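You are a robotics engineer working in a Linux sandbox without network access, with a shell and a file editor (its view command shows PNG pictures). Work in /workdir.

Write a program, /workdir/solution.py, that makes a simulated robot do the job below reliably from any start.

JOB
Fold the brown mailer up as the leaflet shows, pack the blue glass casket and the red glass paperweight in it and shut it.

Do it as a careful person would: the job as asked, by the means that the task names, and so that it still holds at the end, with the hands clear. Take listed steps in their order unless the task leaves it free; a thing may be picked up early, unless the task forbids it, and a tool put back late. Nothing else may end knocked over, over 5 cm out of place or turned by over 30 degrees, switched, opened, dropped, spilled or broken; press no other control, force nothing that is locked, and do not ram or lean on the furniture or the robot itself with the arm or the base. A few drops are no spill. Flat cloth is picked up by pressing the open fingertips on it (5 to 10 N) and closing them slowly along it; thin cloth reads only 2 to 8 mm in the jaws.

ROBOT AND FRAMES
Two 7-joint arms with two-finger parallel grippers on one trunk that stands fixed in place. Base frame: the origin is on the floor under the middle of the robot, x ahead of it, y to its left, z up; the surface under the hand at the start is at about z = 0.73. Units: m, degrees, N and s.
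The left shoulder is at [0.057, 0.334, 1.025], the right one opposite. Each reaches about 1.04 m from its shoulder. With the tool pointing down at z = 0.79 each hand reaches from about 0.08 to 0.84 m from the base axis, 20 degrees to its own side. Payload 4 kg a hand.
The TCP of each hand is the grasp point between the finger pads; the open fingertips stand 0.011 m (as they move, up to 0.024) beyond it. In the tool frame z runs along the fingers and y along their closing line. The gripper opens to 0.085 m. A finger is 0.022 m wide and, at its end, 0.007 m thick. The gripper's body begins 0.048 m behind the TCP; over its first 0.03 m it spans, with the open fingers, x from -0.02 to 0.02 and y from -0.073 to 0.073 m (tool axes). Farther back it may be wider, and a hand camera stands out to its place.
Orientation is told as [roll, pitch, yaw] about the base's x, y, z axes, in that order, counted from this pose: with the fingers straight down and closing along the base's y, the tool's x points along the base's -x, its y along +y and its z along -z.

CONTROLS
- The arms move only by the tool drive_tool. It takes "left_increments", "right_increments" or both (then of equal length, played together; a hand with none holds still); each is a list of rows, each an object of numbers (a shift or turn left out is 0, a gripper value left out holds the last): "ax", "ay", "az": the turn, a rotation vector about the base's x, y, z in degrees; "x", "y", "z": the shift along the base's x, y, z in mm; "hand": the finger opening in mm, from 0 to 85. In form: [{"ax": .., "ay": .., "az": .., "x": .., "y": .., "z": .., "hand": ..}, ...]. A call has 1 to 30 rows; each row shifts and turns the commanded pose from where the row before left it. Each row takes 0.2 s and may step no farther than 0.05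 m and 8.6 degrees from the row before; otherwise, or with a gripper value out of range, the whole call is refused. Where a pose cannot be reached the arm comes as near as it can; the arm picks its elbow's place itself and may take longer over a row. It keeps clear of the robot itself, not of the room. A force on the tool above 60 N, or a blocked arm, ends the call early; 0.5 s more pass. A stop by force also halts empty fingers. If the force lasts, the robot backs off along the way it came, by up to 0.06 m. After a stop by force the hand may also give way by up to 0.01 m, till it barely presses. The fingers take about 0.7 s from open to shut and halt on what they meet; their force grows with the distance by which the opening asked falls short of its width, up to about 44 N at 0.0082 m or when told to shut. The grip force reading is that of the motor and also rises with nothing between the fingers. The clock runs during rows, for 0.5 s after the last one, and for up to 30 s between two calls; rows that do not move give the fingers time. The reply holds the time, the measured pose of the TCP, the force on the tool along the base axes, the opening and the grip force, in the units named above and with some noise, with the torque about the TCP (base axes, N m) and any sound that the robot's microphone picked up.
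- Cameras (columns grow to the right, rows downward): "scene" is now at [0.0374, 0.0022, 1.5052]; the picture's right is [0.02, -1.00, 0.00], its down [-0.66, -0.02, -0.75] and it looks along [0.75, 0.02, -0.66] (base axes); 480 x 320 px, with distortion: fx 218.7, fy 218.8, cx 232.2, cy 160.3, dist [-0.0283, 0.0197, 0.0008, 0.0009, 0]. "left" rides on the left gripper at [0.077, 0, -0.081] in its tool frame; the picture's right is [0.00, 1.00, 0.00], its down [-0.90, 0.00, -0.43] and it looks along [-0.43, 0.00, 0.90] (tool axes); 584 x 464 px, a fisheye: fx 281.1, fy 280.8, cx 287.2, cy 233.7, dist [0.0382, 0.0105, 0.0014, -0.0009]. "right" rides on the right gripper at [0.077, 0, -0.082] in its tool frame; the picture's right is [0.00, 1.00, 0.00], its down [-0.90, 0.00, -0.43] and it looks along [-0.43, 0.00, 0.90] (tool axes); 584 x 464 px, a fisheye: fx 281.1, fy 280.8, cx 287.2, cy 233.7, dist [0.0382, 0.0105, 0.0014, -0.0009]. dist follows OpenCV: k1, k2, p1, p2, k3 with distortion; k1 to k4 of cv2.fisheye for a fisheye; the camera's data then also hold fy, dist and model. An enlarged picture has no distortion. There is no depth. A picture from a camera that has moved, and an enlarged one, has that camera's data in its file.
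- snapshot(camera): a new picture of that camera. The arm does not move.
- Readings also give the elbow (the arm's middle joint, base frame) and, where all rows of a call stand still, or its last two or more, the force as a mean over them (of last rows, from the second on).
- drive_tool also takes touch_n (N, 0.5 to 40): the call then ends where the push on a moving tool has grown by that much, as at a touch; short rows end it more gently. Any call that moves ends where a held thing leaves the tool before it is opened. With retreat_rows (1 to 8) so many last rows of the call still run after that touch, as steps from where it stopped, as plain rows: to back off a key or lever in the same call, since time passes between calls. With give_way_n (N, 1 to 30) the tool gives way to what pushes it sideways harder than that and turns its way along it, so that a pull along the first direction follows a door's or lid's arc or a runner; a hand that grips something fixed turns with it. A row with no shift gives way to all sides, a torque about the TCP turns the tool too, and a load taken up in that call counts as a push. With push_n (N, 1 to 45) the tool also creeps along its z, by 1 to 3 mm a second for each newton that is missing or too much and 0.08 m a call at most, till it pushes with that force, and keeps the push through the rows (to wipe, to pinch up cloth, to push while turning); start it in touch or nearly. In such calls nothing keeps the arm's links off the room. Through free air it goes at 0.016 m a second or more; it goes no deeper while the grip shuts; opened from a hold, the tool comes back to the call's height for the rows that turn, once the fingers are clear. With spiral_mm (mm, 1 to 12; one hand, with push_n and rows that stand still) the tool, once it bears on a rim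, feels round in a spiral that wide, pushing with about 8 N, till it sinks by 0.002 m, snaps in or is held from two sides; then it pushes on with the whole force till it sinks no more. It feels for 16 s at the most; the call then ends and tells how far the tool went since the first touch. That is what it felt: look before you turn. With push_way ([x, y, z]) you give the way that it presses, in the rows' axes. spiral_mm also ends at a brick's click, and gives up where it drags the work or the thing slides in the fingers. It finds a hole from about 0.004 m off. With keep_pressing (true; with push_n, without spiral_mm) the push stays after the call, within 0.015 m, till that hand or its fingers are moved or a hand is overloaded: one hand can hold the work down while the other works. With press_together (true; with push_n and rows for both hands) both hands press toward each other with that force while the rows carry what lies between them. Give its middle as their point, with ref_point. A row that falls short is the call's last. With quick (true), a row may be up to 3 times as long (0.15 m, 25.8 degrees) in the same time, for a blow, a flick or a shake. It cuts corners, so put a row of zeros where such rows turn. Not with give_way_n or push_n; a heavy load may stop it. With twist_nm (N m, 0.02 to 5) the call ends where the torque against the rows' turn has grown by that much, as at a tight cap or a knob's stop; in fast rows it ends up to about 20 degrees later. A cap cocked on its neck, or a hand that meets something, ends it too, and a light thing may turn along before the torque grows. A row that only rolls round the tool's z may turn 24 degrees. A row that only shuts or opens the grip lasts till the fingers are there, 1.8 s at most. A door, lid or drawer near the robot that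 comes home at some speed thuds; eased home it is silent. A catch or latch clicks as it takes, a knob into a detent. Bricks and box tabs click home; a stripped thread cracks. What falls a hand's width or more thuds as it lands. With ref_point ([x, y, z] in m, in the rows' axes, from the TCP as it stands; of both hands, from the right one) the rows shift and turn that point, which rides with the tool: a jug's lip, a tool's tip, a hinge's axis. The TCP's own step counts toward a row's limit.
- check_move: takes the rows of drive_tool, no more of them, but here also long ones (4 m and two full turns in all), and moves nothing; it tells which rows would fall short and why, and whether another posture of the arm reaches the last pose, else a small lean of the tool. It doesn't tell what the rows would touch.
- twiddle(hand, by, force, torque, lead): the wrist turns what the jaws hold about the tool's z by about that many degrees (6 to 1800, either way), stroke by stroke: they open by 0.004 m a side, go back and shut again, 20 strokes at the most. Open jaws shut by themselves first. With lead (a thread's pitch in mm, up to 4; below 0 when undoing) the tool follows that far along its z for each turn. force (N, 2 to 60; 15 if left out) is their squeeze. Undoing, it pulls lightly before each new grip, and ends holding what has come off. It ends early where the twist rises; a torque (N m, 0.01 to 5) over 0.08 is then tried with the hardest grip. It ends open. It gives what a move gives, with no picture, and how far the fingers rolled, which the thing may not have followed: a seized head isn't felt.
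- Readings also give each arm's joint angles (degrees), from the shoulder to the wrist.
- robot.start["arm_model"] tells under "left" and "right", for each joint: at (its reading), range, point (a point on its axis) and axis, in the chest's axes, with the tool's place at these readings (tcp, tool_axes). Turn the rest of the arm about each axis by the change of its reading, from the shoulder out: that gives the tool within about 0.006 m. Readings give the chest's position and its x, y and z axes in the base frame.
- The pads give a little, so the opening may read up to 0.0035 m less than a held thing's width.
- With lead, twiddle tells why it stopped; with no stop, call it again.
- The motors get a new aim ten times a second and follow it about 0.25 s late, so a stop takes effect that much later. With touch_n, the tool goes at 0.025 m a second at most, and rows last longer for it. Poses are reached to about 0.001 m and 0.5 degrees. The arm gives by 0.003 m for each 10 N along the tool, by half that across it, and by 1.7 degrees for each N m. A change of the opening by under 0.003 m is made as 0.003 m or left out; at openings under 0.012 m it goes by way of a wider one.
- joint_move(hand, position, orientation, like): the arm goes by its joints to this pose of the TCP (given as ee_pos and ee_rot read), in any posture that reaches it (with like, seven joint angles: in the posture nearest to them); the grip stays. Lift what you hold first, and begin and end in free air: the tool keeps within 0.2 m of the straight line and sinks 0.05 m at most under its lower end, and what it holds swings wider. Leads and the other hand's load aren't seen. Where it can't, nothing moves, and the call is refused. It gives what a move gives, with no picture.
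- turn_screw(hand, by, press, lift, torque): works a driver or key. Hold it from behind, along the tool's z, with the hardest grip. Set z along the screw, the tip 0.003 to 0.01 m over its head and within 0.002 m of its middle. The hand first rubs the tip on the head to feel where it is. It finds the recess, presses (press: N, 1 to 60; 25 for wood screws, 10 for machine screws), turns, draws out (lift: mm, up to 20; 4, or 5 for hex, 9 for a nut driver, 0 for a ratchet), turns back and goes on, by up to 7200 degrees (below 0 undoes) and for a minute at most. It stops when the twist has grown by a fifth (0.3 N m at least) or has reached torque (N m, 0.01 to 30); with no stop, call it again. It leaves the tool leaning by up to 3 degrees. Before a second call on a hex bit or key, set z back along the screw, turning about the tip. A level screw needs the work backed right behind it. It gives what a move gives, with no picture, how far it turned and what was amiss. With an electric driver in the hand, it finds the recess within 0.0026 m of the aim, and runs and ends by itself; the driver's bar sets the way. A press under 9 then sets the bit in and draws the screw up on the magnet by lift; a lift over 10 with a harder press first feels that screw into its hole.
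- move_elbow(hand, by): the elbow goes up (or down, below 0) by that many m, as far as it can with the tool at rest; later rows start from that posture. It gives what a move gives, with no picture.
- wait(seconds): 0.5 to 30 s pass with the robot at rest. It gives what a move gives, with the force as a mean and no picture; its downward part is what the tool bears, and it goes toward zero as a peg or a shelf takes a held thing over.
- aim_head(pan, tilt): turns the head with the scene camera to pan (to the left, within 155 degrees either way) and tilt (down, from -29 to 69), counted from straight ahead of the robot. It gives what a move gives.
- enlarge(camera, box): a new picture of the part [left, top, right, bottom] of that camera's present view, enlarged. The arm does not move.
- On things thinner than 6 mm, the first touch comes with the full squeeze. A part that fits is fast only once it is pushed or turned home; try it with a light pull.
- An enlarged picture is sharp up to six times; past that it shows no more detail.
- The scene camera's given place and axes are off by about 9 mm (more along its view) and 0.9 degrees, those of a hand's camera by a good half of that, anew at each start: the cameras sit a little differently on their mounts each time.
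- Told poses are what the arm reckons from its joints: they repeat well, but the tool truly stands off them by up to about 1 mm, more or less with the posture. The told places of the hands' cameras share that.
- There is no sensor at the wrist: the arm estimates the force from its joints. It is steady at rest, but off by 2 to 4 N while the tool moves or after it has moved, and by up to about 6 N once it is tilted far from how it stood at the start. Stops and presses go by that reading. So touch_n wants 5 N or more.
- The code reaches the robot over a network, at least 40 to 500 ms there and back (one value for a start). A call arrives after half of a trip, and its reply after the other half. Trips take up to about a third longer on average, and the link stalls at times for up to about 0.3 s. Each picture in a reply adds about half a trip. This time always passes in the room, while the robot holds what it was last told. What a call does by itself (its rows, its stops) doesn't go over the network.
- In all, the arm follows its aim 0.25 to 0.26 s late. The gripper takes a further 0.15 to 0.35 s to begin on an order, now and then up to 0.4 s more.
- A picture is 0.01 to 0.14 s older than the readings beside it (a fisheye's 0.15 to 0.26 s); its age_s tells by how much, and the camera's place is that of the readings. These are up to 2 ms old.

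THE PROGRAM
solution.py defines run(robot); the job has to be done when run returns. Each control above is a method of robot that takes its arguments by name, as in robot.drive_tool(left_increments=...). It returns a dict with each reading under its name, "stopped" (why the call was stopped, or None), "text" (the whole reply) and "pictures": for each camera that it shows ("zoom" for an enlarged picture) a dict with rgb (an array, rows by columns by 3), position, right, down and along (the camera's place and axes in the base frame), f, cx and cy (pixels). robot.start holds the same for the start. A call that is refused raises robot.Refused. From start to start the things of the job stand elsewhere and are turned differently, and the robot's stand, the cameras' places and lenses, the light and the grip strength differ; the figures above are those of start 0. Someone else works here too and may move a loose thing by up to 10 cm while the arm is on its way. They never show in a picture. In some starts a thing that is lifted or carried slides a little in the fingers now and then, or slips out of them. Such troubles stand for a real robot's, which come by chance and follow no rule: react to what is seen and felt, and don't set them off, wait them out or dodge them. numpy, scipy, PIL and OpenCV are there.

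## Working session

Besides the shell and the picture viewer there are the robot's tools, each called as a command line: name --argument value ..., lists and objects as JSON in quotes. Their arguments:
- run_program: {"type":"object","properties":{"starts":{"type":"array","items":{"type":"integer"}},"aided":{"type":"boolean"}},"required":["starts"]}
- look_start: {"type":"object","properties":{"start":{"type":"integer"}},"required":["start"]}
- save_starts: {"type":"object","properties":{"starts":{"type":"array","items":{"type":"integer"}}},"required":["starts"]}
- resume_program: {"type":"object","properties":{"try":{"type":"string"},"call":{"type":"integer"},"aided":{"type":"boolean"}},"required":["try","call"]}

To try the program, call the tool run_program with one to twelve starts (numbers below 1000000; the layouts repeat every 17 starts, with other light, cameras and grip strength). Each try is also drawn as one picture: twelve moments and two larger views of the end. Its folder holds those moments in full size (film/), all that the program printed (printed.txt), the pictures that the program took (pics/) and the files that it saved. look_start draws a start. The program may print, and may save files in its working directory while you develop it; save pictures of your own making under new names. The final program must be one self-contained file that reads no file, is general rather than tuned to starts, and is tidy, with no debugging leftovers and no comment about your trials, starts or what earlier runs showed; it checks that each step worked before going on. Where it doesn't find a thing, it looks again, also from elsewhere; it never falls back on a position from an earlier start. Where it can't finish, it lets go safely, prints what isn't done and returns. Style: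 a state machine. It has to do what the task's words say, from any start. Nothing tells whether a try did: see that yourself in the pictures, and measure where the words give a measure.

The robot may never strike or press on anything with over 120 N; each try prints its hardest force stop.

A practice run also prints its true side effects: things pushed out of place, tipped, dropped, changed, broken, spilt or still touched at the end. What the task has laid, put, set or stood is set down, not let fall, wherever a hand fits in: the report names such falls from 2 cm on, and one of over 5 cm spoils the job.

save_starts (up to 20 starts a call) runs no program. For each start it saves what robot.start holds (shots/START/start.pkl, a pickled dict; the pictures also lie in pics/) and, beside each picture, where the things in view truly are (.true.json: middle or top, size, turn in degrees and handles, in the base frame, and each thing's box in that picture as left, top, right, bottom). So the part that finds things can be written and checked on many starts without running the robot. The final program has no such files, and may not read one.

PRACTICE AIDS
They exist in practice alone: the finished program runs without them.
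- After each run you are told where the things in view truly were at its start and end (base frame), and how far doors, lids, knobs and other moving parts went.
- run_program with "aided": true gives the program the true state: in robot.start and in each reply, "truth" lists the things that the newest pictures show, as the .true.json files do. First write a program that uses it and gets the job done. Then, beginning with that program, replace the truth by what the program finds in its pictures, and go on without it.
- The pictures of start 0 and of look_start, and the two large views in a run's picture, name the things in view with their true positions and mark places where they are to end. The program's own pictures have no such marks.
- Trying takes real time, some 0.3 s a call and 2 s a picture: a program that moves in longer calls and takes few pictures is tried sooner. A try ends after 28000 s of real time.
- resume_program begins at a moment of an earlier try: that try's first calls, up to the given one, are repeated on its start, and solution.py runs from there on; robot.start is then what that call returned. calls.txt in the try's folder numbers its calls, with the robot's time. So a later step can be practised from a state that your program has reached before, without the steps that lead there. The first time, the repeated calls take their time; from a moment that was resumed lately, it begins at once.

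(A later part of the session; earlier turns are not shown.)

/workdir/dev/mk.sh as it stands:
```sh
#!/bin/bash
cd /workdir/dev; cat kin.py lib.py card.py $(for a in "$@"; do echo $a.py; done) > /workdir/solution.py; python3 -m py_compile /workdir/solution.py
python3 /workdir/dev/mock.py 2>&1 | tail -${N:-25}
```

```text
truly, parts that move: brown mailer front wall turns from 90 (shut) to 0 (open) degrees: 0 at the start, -0.2 to 89.9 on the way, 50.6 at the end; brown mailer left front ear turns from 90 (shut) to 0 (open) degrees: -0 at the start, -0 to 0.3 on the way, 0.3 at the end; brown mailer right front ear turns from 90 (shut) to 0 (open) degrees: -0 at the start, -0 to 0.1 on the way, 0.1 at the end; brown mailer left outer wall turns from 90 (shut) to 0 (open) degrees: -0 at the start, -0 to 0.1 on the way, 0 at the end; brown mailer left wall top turns from 90 (shut) to 0 (open) degrees: 0 at the start, 0 to 0 on the way, 0 at the end; brown mailer right outer wall turns from 90 (shut) to 0 (open) degrees: -0 at the start, -0 to 0.1 on the way, 0 at the end; brown mailer left inner wall turns from 90 (shut) to 0 (open) degrees: 0 at the start, 0 to 0 on the way, -0 at the end; brown mailer back wall turns from 90 (shut) to 0 (open) degrees: -0 at the start, -0 to 93.4 on the way, 42.1 at the end
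Not done: raise the front wall, set the back wall, flatten t

start 7: the program ran to its end; ended at 1141 s after 542 calls; force stops 0; side effects: none; picture: runs/053_start7/film.png
truly, at the start (base frame, m): brown mailer middle [0.461, 0.137, 0.731], turned -113.0 degrees; blue glass casket middle [0.501, -0.147, 0.752], turned -4.0 degrees; brown mailer inside top [0.465, 0.136, 0.733], turned -113.0 degrees; red glass paperweight middle [0.484, -0.251, 0.75], turned -106.0 degrees; order board middle [0.494, -0.192, 0.735], turned -10.0 degrees; brown mailer left outer wall middle [0.51, 0.25, 0.731], turned to -0.0 degrees (shut 90.0, open 0.0); brown mailer left wall top middle [0.524, 0.284, 0.731], turned to 0.0 degrees (shut 90.0, open 0.0); brown mailer left front ear middle [0.423, 0.273, 0.731], turned to -0.0 degrees (shut 90.0, open 0.0); brown mailer left inner wall middle [0.539, 0.318, 0.731], turned to 0.0 degrees (shut 90.0, open 0.0); brown mailer left back ear middle [0.587, 0.203, 0.731], turned to 0.0 degrees (shut 90.0, open 0.0); brown mailer front wall middle [0.379, 0.173, 0.731], turned to 0.0 degrees (shut 90.0, open 0.0); brown mailer back wall middle [0.545, 0.101, 0.731], turned to -0.0 degrees (shut 90.0, open 0.0); brown mailer left lid wing middle [0.667, 0.16, 0.731], turned to 0.0 degrees (shut 90.0, open 0.0); brown mailer right inner wall middle [0.384, -0.044, 0.731], turned to 0.0 degrees (shut 90.0, open 0.0); brown mailer lid middle [0.626, 0.066, 0.731], turned to -0.0 degrees (shut 90.0, open 0.0); brown mailer right outer wall middle [0.413, 0.025, 0.731], turned to -0.0 degrees (shut 90.0, open 0.0)
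truly, at the end (base frame, m): brown mailer middle [0.48, 0.207, 0.731], turned -94.0 degrees; blue glass casket middle [0.501, -0.147, 0.752], turned -4.0 degrees; brown mailer inside top [0.484, 0.206, 0.733], turned -94.0 degrees; red glass paperweight middle [0.484, -0.251, 0.75], turned -106.0 degrees; brown mailer left lid wing middle [0.549, 0.304, 0.854], turned to 1.9 degrees (shut 90.0, open 0.0); brown mailer left inner wall middle [0.493, 0.403, 0.732], turned to -0.1 degrees (shut 90.0, open 0.0); brown mailer left wall top middle [0.491, 0.366, 0.732], turned to -0.1 degrees (shut 90.0, open 0.0); brown mailer left front ear middle [0.452, 0.296, 0.766], turned to 83.8 degrees (shut 90.0, open 0.0); order board middle [0.494, -0.192, 0.735], turned -10.0 degrees; brown mailer left outer wall middle [0.488, 0.329, 0.732], turned to 0.1 degrees (shut 90.0, open 0.0); brown mailer left back ear middle [0.519, 0.292, 0.766], turned to 82.3 degrees (shut 90.0, open 0.0); blue glass wheel middle [0.551, -0.616, 0.748], turned 90.0 degrees; brown mailer tuck flap middle [0.548, 0.202, 0.939], turned to 0.1 degrees (shut 90.0, open 0.0); brown mailer lid middle [0.544, 0.202, 0.854], turned to 0.5 degrees (shut 90.0, open 0.0); brown mailer front wall middle [0.421, 0.21, 0.765], turned to 86.2 degrees (shut 90.0, open 0.0); kaleidoscope barrel middle [0.549, -0.751, 0.795], turned -82.0 degrees
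truly, parts that move: brown mailer left outer wall turns from 90 (shut) to 0 (open) degrees: -0 at the start, -0 to 0.5 on the way, 0.1 at the end; brown mailer left wall top turns from 90 (shut) to 0 (open) degrees: 0 at the start, -0.1 to 0.1 on the way, -0.1 at the end; brown mailer left front ear turns from 90 (shut) to 0 (open) degrees: -0 at the start, -28.8 to 147 on the way, 83.8 at the end; brown mailer left inner wall turns from 90 (shut) to 0 (open) degrees: 0 at the start, -0.1 to 0 on the way, -0.1 at the end; brown mailer left back ear turns from 90 (shut) to 0 (open) degrees: 0 at the start, -33.8 to 144.1 on the way, 82.3 at the end; brown mailer front wall turns from 90 (shut) to 0 (open) degrees: 0 at the start, 0 to 148.9 on the way, 86.2 at the end; brown mailer back wall turns from 90 (shut) to 0 (open) degrees: -0 at the start, -0 to 150 on the way, 86.4 at the end; brown mailer left lid wing turns from 90 (shut) to 0 (open) degrees: 0 at the start, -9.5 to 64.2 on the way, 1.9 at the end
Not done: roll the right side in, lift the left side, crease

start 8: the program ran to its end; ended at 514 s after 268 calls; force stops 0; side effects: none; picture: runs/053_start8/film.png
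truly, at the start (base frame, m): brown mailer middle [0.593, 0.281, 0.731], turned -57.0 degrees; blue glass casket middle [0.686, -0.049, 0.752], turned 11.0 degrees; brown mailer inside top [0.597, 0.283, 0.733], turned -57.0 degrees; red glass paperweight middle [0.695, -0.153, 0.75], turned -91.0 degrees; brown mailer left outer wall middle [0.526, 0.383, 0.731], turned to -0.0 degrees (shut 90.0, open 0.0); brown mailer left front ear middle [0.458, 0.324, 0.731], turned to -0.0 degrees (shut 90.0, open 0.0); brown mailer left wall top middle [0.506, 0.415, 0.731], turned to 0.0 degrees (shut 90.0, open 0.0); brown mailer left inner wall middle [0.486, 0.445, 0.731], turned to 0.0 degrees (shut 90.0, open 0.0); brown mailer left back ear middle [0.608, 0.422, 0.731], turned to 0.0 degrees (shut 90.0, open 0.0); brown mailer front wall middle [0.518, 0.231, 0.731], turned to 0.0 degrees (shut 90.0, open 0.0); brown mailer back wall middle [0.669, 0.331, 0.731], turned to -0.0 degrees (shut 90.0, open 0.0); kaleidoscope barrel middle [0.649, -0.651, 0.795], turned -82.0 degrees; brown mailer left lid wing middle [0.687, 0.465, 0.731], turned to 0.0 degrees (shut 90.0, open 0.0); brown mailer right front ear middle [0.579, 0.14, 0.731], turned to -0.0 degrees (shut 90.0, open 0.0); brown mailer right outer wall middle [0.661, 0.178, 0.731], turned to -0.0 degrees (shut 90.0, open 0.0); blue glass wheel middle [0.651, -0.516, 0.748], turned 90.0 degrees
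truly, at the end (base frame, m): brown mailer middle [0.49, 0.206, 0.731], turned -89.0 degrees; blue glass casket middle [0.686, -0.049, 0.752], turned 11.0 degrees; brown mailer inside top [0.494, 0.206, 0.733], turned -89.0 degrees; red glass paperweight middle [0.695, -0.153, 0.75], turned -91.0 degrees; brown mailer left inner wall middle [0.486, 0.402, 0.732], turned to -0.0 degrees (shut 90.0, open 0.0); brown mailer left wall top middle [0.487, 0.365, 0.732], turned to 0.0 degrees (shut 90.0, open 0.0); brown mailer left front ear middle [0.411, 0.314, 0.757], turned to 0.0 degrees (shut 90.0, open 0.0); brown mailer left outer wall middle [0.488, 0.328, 0.732], turned to 0.0 degrees (shut 90.0, open 0.0); brown mailer left lid wing middle [0.626, 0.306, 0.824], turned to 33.0 degrees (shut 90.0, open 0.0); brown mailer left back ear middle [0.569, 0.317, 0.753], turned to 0.1 degrees (shut 90.0, open 0.0); blue glass wheel middle [0.651, -0.516, 0.748], turned 90.0 degrees; brown mailer front wall middle [0.412, 0.204, 0.757], turned to 50.1 degrees (shut 90.0, open 0.0); kaleidoscope barrel middle [0.649, -0.651, 0.795], turned -82.0 degrees; brown mailer back wall middle [0.572, 0.207, 0.754], turned to 42.3 degrees (shut 90.0, open 0.0); brown mailer lid middle [0.638, 0.208, 0.814], turned to 0.1 degrees (shut 90.0, open 0.0)
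truly, parts that move: brown mailer left outer wall turns from 90 (shut) to 0 (open) degrees: -0 at the start, -0 to 0.3 on the way, 0 at the end; brown mailer left front ear turns from 90 (shut) to 0 (open) degrees: -0 at the start, -0 to -0 on the way, 0 at the end; brown mailer left wall top turns from 90 (shut) to 0 (open) degrees: 0 at the start, 0 to 0 on the way, 0 at the end; brown mailer left inner wall turns from 90 (shut) to 0 (open) degrees: 0 at the start, 0 to 0 on the way, -0 at the end; brown mailer left back ear turns from 90 (shut) to 0 (open) degrees: 0 at the start, 0 to 0.1 on the way, 0.1 at the end; brown mailer front wall turns from 90 (shut) to 0 (open) degrees: 0 at the start, -1.1 to 89 on the way, 50.1 at the end; brown mailer back wall turns from 90 (shut) to 0 (open) degrees: -0 at the start, -0 to 93.8 on the way, 42.3 at the end; brown mailer left lid wing turns from 90 (shut) to 0 (open) degrees: 0 at the start, 0 to 66.2 on the way, 33 at the end
Not done: raise the front wall, set the back wall, flatten t

start 9: the program ran to its end; ended at 1280 s after 663 calls; force stops 0; side effects: none; picture: runs/053_start9/film.png
truly, at the start (base frame, m): brown mailer middle [0.509, 0.243, 0.731], turned -107.0 degrees; blue glass casket middle [0.517, -0.1, 0.752], turned 105.0 degrees; brown mailer inside top [0.512, 0.242, 0.733], turned -107.0 degrees; red glass paperweight middle [0.621, -0.083, 0.75], turned 3.0 degrees; brown mailer left outer wall middle [0.544, 0.36, 0.731], turned to -0.0 degrees (shut 90.0, open 0.0); brown mailer left front ear middle [0.455, 0.374, 0.731], turned to -0.0 degrees (shut 90.0, open 0.0); brown mailer front wall middle [0.422, 0.269, 0.731], turned to 0.0 degrees (shut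 90.0, open 0.0); brown mailer left wall top middle [0.554, 0.396, 0.731], turned to 0.0 degrees (shut 90.0, open 0.0); brown mailer left back ear middle [0.625, 0.323, 0.731], turned to 0.0 degrees (shut 90.0, open 0.0); brown mailer back wall middle [0.596, 0.217, 0.731], turned to -0.0 degrees (shut 90.0, open 0.0); brown mailer left inner wall middle [0.565, 0.431, 0.731], turned to 0.0 degrees (shut 90.0, open 0.0); order board middle [0.561, -0.092, 0.735], turned 99.0 degrees; brown mailer right front ear middle [0.392, 0.163, 0.731], turned to -0.0 degrees (shut 90.0, open 0.0); brown mailer right outer wall middle [0.474, 0.125, 0.731], turned to -0.0 degrees (shut 90.0, open 0.0); brown mailer left lid wing middle [0.71, 0.29, 0.731], turned to 0.0 degrees (shut 90.0, open 0.0); brown mailer right back ear middle [0.563, 0.112, 0.731], turned to 0.0 degrees (shut 90.0, open 0.0)
truly, at the end (base frame, m): brown mailer middle [0.476, 0.174, 0.731], turned -93.0 degrees; brown mailer inside top [0.48, 0.174, 0.733], turned -93.0 degrees; brown mailer left wall top middle [0.481, 0.259, 0.799], turned to 92.1 degrees (shut 90.0, open 0.0); brown mailer left outer wall middle [0.481, 0.263, 0.766], turned to 89.6 degrees (shut 90.0, open 0.0); blue glass wheel middle [0.601, -0.566, 0.748], turned 90.0 degrees; brown mailer left lid wing middle [0.482, 0.251, 0.772], turned to 89.1 degrees (shut 90.0, open 0.0); brown mailer left inner wall middle [0.481, 0.256, 0.766], turned to 87.3 degrees (shut 90.0, open 0.0); kaleidoscope barrel middle [0.599, -0.701, 0.795], turned -82.0 degrees; brown mailer lid middle [0.476, 0.174, 0.797], turned to 91.3 degrees (shut 90.0, open 0.0); brown mailer front wall middle [0.419, 0.178, 0.765], turned to 89.3 degrees (shut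 90.0, open 0.0); brown mailer tuck flap middle [0.422, 0.178, 0.764], turned to 88.3 degrees (shut 90.0, open 0.0); order board middle [0.561, -0.092, 0.735], turned 99.0 degrees
truly, parts that move: brown mailer left outer wall turns from 90 (shut) to 0 (open) degrees: -0 at the start, -0 to 90.4 on the way, 89.6 at the end; brown mailer left front ear turns from 90 (shut) to 0 (open) degrees: -0 at the start, -27.9 to 146.1 on the way, 89.5 at the end; brown mailer front wall turns from 90 (shut) to 0 (open) degrees: 0 at the start, 0 to 148.7 on the way, 89.3 at the end; brown mailer left wall top turns from 90 (shut) to 0 (open) degrees: 0 at the start, -0.2 to 98.9 on the way, 92.1 at the end; brown mailer left back ear turns from 90 (shut) to 0 (open) degrees: 0 at the start, -30.4 to 147.3 on the way, 89.5 at the end; brown mailer back wall turns from 90 (shut) to 0 (open) degrees: -0 at the start, -0 to 149.1 on the way, 91.1 at the end; brown mailer left inner wall turns from 90 (shut) to 0 (open) degrees: 0 at the start, -0.1 to 99.4 on the way, 87.3 at the end; brown mailer right front ear turns from 90 (shut) to 0 (open) degrees: -0 at the start, -27.9 to 149.2 on the way, 89.5 at the end
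The mailer is folded, packed and shut.

start 13: the program ran to its end; ended at 496 s after 253 calls; force stops 0; side effects: none; picture: runs/053_start13/film.png
truly, at the start (base frame, m): brown mailer middle [0.621, 0.246, 0.731], turned -56.0 degrees; blue glass casket middle [0.663, -0.1, 0.752], turned 22.0 degrees; brown mailer inside top [0.625, 0.248, 0.733], turned -56.0 degrees; red glass paperweight middle [0.692, -0.201, 0.75], turned -80.0 degrees; brown mailer left wall top middle [0.532, 0.379, 0.731], turned to 0.0 degrees (shut 90.0, open 0.0); brown mailer left outer wall middle [0.553, 0.348, 0.731], turned to -0.0 degrees (shut 90.0, open 0.0); brown mailer left inner wall middle [0.512, 0.409, 0.731], turned to 0.0 degrees (shut 90.0, open 0.0); brown mailer left front ear middle [0.486, 0.288, 0.731], turned to -0.0 degrees (shut 90.0, open 0.0); brown mailer left back ear middle [0.634, 0.387, 0.731], turned to 0.0 degrees (shut 90.0, open 0.0); order board middle [0.675, -0.143, 0.735], turned 16.0 degrees; brown mailer front wall middle [0.547, 0.196, 0.731], turned to 0.0 degrees (shut 90.0, open 0.0); brown mailer back wall middle [0.697, 0.297, 0.731], turned to -0.0 degrees (shut 90.0, open 0.0); brown mailer left lid wing middle [0.713, 0.431, 0.731], turned to 0.0 degrees (shut 90.0, open 0.0); brown mailer lid middle [0.77, 0.346, 0.731], turned to -0.0 degrees (shut 90.0, open 0.0); brown mailer right front ear middle [0.609, 0.105, 0.731], turned to -0.0 degrees (shut 90.0, open 0.0); brown mailer right outer wall middle [0.69, 0.145, 0.731], turned to -0.0 degrees (shut 90.0, open 0.0)
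truly, at the end (base frame, m): brown mailer middle [0.537, 0.235, 0.731], turned -92.0 degrees; blue glass casket middle [0.663, -0.1, 0.752], turned 22.0 degrees; brown mailer inside top [0.541, 0.234, 0.733], turned -92.0 degrees; red glass paperweight middle [0.692, -0.201, 0.75], turned -80.0 degrees; brown mailer left front ear middle [0.464, 0.347, 0.757], turned to 0.1 degrees (shut 90.0, open 0.0); brown mailer left inner wall middle [0.544, 0.431, 0.732], turned to -0.0 degrees (shut 90.0, open 0.0); brown mailer left wall top middle [0.543, 0.394, 0.732], turned to -0.1 degrees (shut 90.0, open 0.0); brown mailer left outer wall middle [0.542, 0.357, 0.732], turned to 0.0 degrees (shut 90.0, open 0.0); brown mailer left back ear middle [0.622, 0.342, 0.753], turned to 0.1 degrees (shut 90.0, open 0.0); brown mailer left lid wing middle [0.679, 0.328, 0.824], turned to 32.8 degrees (shut 90.0, open 0.0); brown mailer front wall middle [0.46, 0.237, 0.758], turned to 51.1 degrees (shut 90.0, open 0.0); blue glass wheel middle [0.701, -0.566, 0.748], turned 90.0 degrees
truly, parts that move: brown mailer left wall top turns from 90 (shut) to 0 (open) degrees: 0 at the start, -0.1 to 0 on the way, -0.1 at the end; brown mailer left outer wall turns from 90 (shut) to 0 (open) degrees: -0 at the start, -0 to 0.4 on the way, 0 at the end; brown mailer left inner wall turns from 90 (shut) to 0 (open) degrees: 0 at the start, 0 to 0 on the way, -0 at the end; brown mailer left front ear turns from 90 (shut) to 0 (open) degrees: -0 at the start, -0 to 0.1 on the way, 0.1 at the end; brown mailer left back ear turns from 90 (shut) to 0 (open) degrees: 0 at the start, 0 to 0.1 on the way, 0.1 at the end; brown mailer front wall turns from 90 (shut) to 0 (open) degrees: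 0 at the start, -1.4 to 89.8 on the way, 51.1 at the end; brown mailer back wall turns from 90 (shut) to 0 (open) degrees: -0 at the start, -0 to 93.9 on the way, 42 at the end; brown mailer left lid wing turns from 90 (shut) to 0 (open) degrees: 0 at the start, 0 to 65.4 on the way, 32.8 at the end
Not done: raise the front wall, set the back wall, flatten t

start 14: the program ran to its end; ended at 1252 s after 649 calls; force stops 0; side effects: none; picture: runs/053_start14/film.png
truly, at the start (base frame, m): brown mailer middle [0.399, 0.079, 0.731], turned -58.0 degrees; blue glass casket middle [0.539, -0.22, 0.752], turned -71.0 degrees; brown mailer inside top [0.403, 0.081, 0.733], turned -58.0 degrees; red glass paperweight middle [0.437, -0.245, 0.75], turned -173.0 degrees; brown mailer lid middle [0.551, 0.175, 0.731], turned to -0.0 degrees (shut 90.0, open 0.0); brown mailer back wall middle [0.476, 0.127, 0.731], turned to -0.0 degrees (shut 90.0, open 0.0); brown mailer left lid wing middle [0.496, 0.261, 0.731], turned to 0.0 degrees (shut 90.0, open 0.0); brown mailer left back ear middle [0.415, 0.219, 0.731], turned to 0.0 degrees (shut 90.0, open 0.0); brown mailer tuck flap middle [0.623, 0.22, 0.731], turned to -0.0 degrees (shut 90.0, open 0.0); brown mailer right lid wing middle [0.605, 0.088, 0.731], turned to 0.0 degrees (shut 90.0, open 0.0); brown mailer right back ear middle [0.533, 0.033, 0.731], turned to 0.0 degrees (shut 90.0, open 0.0); order board middle [0.495, -0.231, 0.735], turned -77.0 degrees; brown mailer left outer wall middle [0.333, 0.182, 0.731], turned to -0.0 degrees (shut 90.0, open 0.0); brown mailer left wall top middle [0.313, 0.213, 0.731], turned to -0.0 degrees (shut 90.0, open 0.0); brown mailer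 right outer wall middle [0.465, -0.025, 0.731], turned to -0.0 degrees (shut 90.0, open 0.0); brown mailer left inner wall middle [0.294, 0.244, 0.731], turned to 0.0 degrees (shut 90.0, open 0.0)
truly, at the end (base frame, m): brown mailer middle [0.479, 0.132, 0.731], turned -88.0 degrees; order board middle [0.495, -0.231, 0.735], turned -77.0 degrees; brown mailer left wall top middle [0.476, 0.217, 0.799], turned to 91.5 degrees (shut 90.0, open 0.0); brown mailer left front ear middle [0.444, 0.216, 0.764], turned to 89.5 degrees (shut 90.0, open 0.0); brown mailer left outer wall middle [0.475, 0.221, 0.766], turned to 89.6 degrees (shut 90.0, open 0.0); brown mailer left inner wall middle [0.476, 0.213, 0.766], turned to 87.9 degrees (shut 90.0, open 0.0); brown mailer left lid wing middle [0.477, 0.209, 0.772], turned to 89.1 degrees (shut 90.0, open 0.0); blue glass wheel middle [0.501, -0.716, 0.748], turned 90.0 degrees
truly, parts that move: brown mailer lid turns from 90 (shut) to 0 (open) degrees: -0 at the start, -3.3 to 91.3 on the way, 91.3 at the end; brown mailer back wall turns from 90 (shut) to 0 (open) degrees: -0 at the start, -0 to 148.5 on the way, 91.1 at the end; brown mailer left lid wing turns from 90 (shut) to 0 (open) degrees: 0 at the start, -9.3 to 150 on the way, 89.1 at the end; brown mailer left back ear turns from 90 (shut) to 0 (open) degrees: 0 at the start, -28.2 to 143.9 on the way, 89.5 at the end; brown mailer tuck flap turns from 90 (shut) to 0 (open) degrees: -0 at the start, -0 to 115.5 on the way, 88.3 at the end; brown mailer right lid wing turns from 90 (shut) to 0 (open) degrees: 0 at the start, 0 to 149.7 on the way, 89.1 at the end; brown mailer right back ear turns from 90 (shut) to 0 (open) degrees: 0 at the start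, -28.2 to 145 on the way, 89.5 at the end; brown mailer left outer wall turns from 90 (shut) to 0 (open) degrees: -0 at the start, -0 to 90.4 on the way, 89.6 at the end
The mailer is folded, packed and shut.

start 16: the program ran to its end; ended at 503 s after 288 calls; force stops 0; side effects: none; picture: runs/053_start16/film.png
truly, at the start (base frame, m): brown mailer middle [0.631, 0.063, 0.731], turned 38.0 degrees; blue glass casket middle [0.618, -0.272, 0.752], turned -128.0 degrees; brown mailer inside top [0.628, 0.066, 0.733], turned 38.0 degrees; red glass paperweight middle [0.543, -0.198, 0.75], turned 130.0 degrees; brown mailer lid middle [0.522, 0.206, 0.731], turned to -0.0 degrees (shut 90.0, open 0.0); brown mailer back wall middle [0.576, 0.135, 0.731], turned to -0.0 degrees (shut 90.0, open 0.0); brown mailer left lid wing middle [0.441, 0.143, 0.731], turned to 0.0 degrees (shut 90.0, open 0.0); brown mailer left back ear middle [0.489, 0.067, 0.731], turned to 0.0 degrees (shut 90.0, open 0.0); brown mailer tuck flap middle [0.47, 0.273, 0.731], turned to -0.0 degrees (shut 90.0, open 0.0); order board middle [0.586, -0.24, 0.735], turned -134.0 degrees; brown mailer right lid wing middle [0.603, 0.268, 0.731], turned to 0.0 degrees (shut 90.0, open 0.0); brown mailer right back ear middle [0.664, 0.201, 0.731], turned to 0.0 degrees (shut 90.0, open 0.0); brown mailer left outer wall middle [0.534, -0.011, 0.731], turned to -0.0 degrees (shut 90.0, open 0.0); brown mailer left wall top middle [0.504, -0.034, 0.731], turned to 0.0 degrees (shut 90.0, open 0.0); brown mailer right outer wall middle [0.728, 0.138, 0.731], turned to -0.0 degrees (shut 90.0, open 0.0); brown mailer left inner wall middle [0.475, -0.056, 0.731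], turned to 0.0 degrees (shut 90.0, open 0.0)
truly, at the end (base frame, m): brown mailer middle [0.492, 0.204, 0.731], turned -94.0 degrees; blue glass casket middle [0.618, -0.272, 0.752], turned -128.0 degrees; brown mailer inside top [0.496, 0.203, 0.733], turned -94.0 degrees; red glass paperweight middle [0.543, -0.198, 0.75], turned 130.0 degrees; brown mailer left inner wall middle [0.507, 0.4, 0.732], turned to -0.0 degrees (shut 90.0, open 0.0); brown mailer left front ear middle [0.423, 0.319, 0.756], turned to 0.2 degrees (shut 90.0, open 0.0); brown mailer left wall top middle [0.504, 0.363, 0.732], turned to -0.1 degrees (shut 90.0, open 0.0); brown mailer left outer wall middle [0.501, 0.326, 0.732], turned to 0.1 degrees (shut 90.0, open 0.0); order board middle [0.586, -0.24, 0.735], turned -134.0 degrees; brown mailer left back ear middle [0.582, 0.307, 0.753], turned to 0.1 degrees (shut 90.0, open 0.0); brown mailer left lid wing middle [0.64, 0.291, 0.822], turned to 33.0 degrees (shut 90.0, open 0.0); brown mailer front wall middle [0.414, 0.209, 0.757], turned to 49.1 degrees (shut 90.0, open 0.0)
truly, parts that move: brown mailer lid turns from 90 (shut) to 0 (open) degrees: -0 at the start, -0.2 to 4.8 on the way, -0.2 at the end; brown mailer back wall turns from 90 (shut) to 0 (open) degrees: -0 at the start, -0.8 to 92.4 on the way, 40.6 at the end; brown mailer left lid wing turns from 90 (shut) to 0 (open) degrees: 0 at the start, 0 to 65.6 on the way, 33 at the end; brown mailer left back ear turns from 90 (shut) to 0 (open) degrees: 0 at the start, 0 to 0.1 on the way, 0.1 at the end; brown mailer tuck flap turns from 90 (shut) to 0 (open) degrees: -0 at the start, -0 to 0.1 on the way, 0.1 at the end; brown mailer right lid wing turns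 from 90 (shut) to 0 (open) degrees: 0 at the start, 0 to 0.2 on the way, 0.2 at the end; brown mailer right back ear turns from 90 (shut) to 0 (open) degrees: 0 at the start, 0 to 0.1 on the way, 0.1 at the end; brown mailer left outer wall turns from 90 (shut) to 0 (open) degrees: -0 at the start, -0 to 0.4 on the way, 0.1 at the end
Not done: raise the front wall, set the back wall, flatten t
```

```bash
cd /workdir; python3 tmp/sum.py 053
```

```text
053_start0 | last roll the right side in call 505 tr | err p90 [1.1 1.2 0.6] max [1.7 1.6 0.9] qmin 0.68 | Not done: roll the right side in, 
   c29 lay the blank square check_square ('the blank does not yet lie square')
   c368 roll the right side in check_side_home ('the side wall sprang open')
   c406 roll the right side in check_side_home ('the side wall sprang open')
   c455 roll the right side in check_side_home ('the side wall sprang open')
   c505 roll the right side in check_side_home ('the side wall sprang open')
053_start1 | last raise the front wall call 222 try  | err p90 [0.6 2.3 0.3] max [0.7 2.9 0.4] qmin 0.86 | Not done: raise the front wall, se
   c127 raise the front wall check_front_up ('the front wall stayed down')
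   c158 raise the front wall check_front_up ('the front wall stayed down')
   c190 raise the front wall check_front_up ('the front wall stayed down')
   c222 raise the front wall check_front_up ('the front wall stayed down')
053_start2 | last shut the lid call 610 try 1 | err p90 [1.8 0.9 0.5] max [2.  1.7 1.4] qmin 0.78 | The mailer is folded, packed and s
053_start3 | last lift the right side call 407 try 4 | err p90 [1.1 1.6 0.9] max [2.1 2.5 1. ] qmin 0.8 | Not done: lift the right side, cre
   c322 lift the right side check_side_up ('the side wall stayed down')
   c351 lift the right side check_side_up ('the side wall stayed down')
   c379 lift the right side check_side_up ('the side wall stayed down')
   c407 lift the right side check_side_up ('the side wall stayed down')
053_start4 | last lift the right side call 431 try 4 | err p90 [2.3 1.4 0.6] max [3.9 2.4 0.7] qmin 0.83 | Not done: lift the right side, cre
   c127 raise the front wall check_front_up ('the front wall stayed down')
   c346 lift the right side check_side_up ('the side wall stayed down')
   c375 lift the right side check_side_up ('the side wall stayed down')
   c403 lift the right side check_side_up ('the side wall stayed down')
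   c431 lift the right side check_side_up ('the side wall stayed down')
053_start6 | last raise the front wall call 224 try  | err p90 [1.9 1.  0.6] max [2.  1.1 0.7] qmin 0.89 | Not done: raise the front wall, se
   c129 raise the front wall check_front_up ('the front wall stayed down')
   c160 raise the front wall check_front_up ('the front wall stayed down')
   c192 raise the front wall check_front_up ('the front wall stayed down')
   c224 raise the front wall check_front_up ('the front wall stayed down')
053_start7 | last roll the right side in call 493 tr | err p90 [1.1 1.2 0.6] max [1.3 1.7 0.9] qmin 0.77 | Not done: roll the right side in, 
   c355 roll the right side in check_side_home ('the side wall sprang open')
   c393 roll the right side in check_side_home ('the side wall sprang open')
   c444 roll the right side in check_side_home ('the side wall sprang open')
   c493 roll the right side in check_side_home ('the side wall sprang open')
053_start8 | last raise the front wall call 236 try  | err p90 [1.  1.7 0.3] max [1.3 1.8 0.4] qmin 0.9 | Not done: raise the front wall, se
   c29 lay the blank square check_square ('the blank does not yet lie square')
   c141 raise the front wall check_front_up ('the front wall stayed down')
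   c172 raise the front wall check_front_up ('the front wall stayed down')
   c204 raise the front wall check_front_up ('the front wall stayed down')
   c236 raise the front wall check_front_up ('the front wall stayed down')
053_start9 | last shut the lid call 624 try 1 | err p90 [1.4 1.3 0.8] max [3.2 1.7 1.8] qmin 0.73 | The mailer is folded, packed and s
   c29 lay the blank square check_square ('the blank does not yet lie square')
053_start13 | last raise the front wall call 221 try  | err p90 [1.1 2.2 0.5] max [1.4 2.3 1.1] qmin 0.83 | Not done: raise the front wall, se
   c126 raise the front wall check_front_up ('the front wall stayed down')
   c157 raise the front wall check_front_up ('the front wall stayed down')
   c189 raise the front wall check_front_up ('the front wall stayed down')
   c221 raise the front wall check_front_up ('the front wall stayed down')
053_start14 | last shut the lid call 610 try 1 | err p90 [1.3 0.9 0.5] max [1.8 1.3 1.5] qmin 0.75 | The mailer is folded, packed and s
053_start16 | last raise the front wall call 255 try  | err p90 [1.4 1.7 1. ] max [ 7. 61. 32.] qmin 0.18 | Not done: raise the front wall, se
   c29 lay the blank square check_square ('the blank does not yet lie square')
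   c42 lay the blank square check_square ('the mailer is not where it is looked for')
   c58 lay the blank square check_square ('the mailer is not where it is looked for')
   c60 lay the blank square check_square ('the blank does not yet lie square')
   c160 raise the front wall check_front_up ('the front wall stayed down')
   c191 raise the front wall check_front_up ('the front wall stayed down')
   c223 raise the front wall check_front_up ('the front wall stayed down')
   c255 raise the front wall check_front_up ('the front wall stayed down')
```

```bash
cd /workdir && wc -l src/*.py && cat src/mk.sh
```

```text
  170 src/a_base.py
  170 src/b_view.py
  280 src/c_rig.py
  286 src/d_eyes.py
  143 src/e_poses.py
  652 src/f_job.py
   17 src/geo.py
   62 src/mock.py
   38 src/scan.py
  107 src/z_dev.py
 1925 total
#!/bin/bash
# mk.sh [final] ; env RESUME=state pkl, FIRST=state name, STOP=state name, HALT=1 (stop at first setback), EXTRA=file
cd /workdir/src; cat [a-f]_*.py > /workdir/solution.py
if [ "$1" != final ]; then
echo -e "\nSTOP_AT='$STOP'; RESUME='$RESUME'; FIRST='$FIRST'; HALT='$HALT'" >> /workdir/solution.py; cat z_dev.py $EXTRA >> /workdir/solution.py
fi
python3 -m py_compile /workdir/solution.py && echo built
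```

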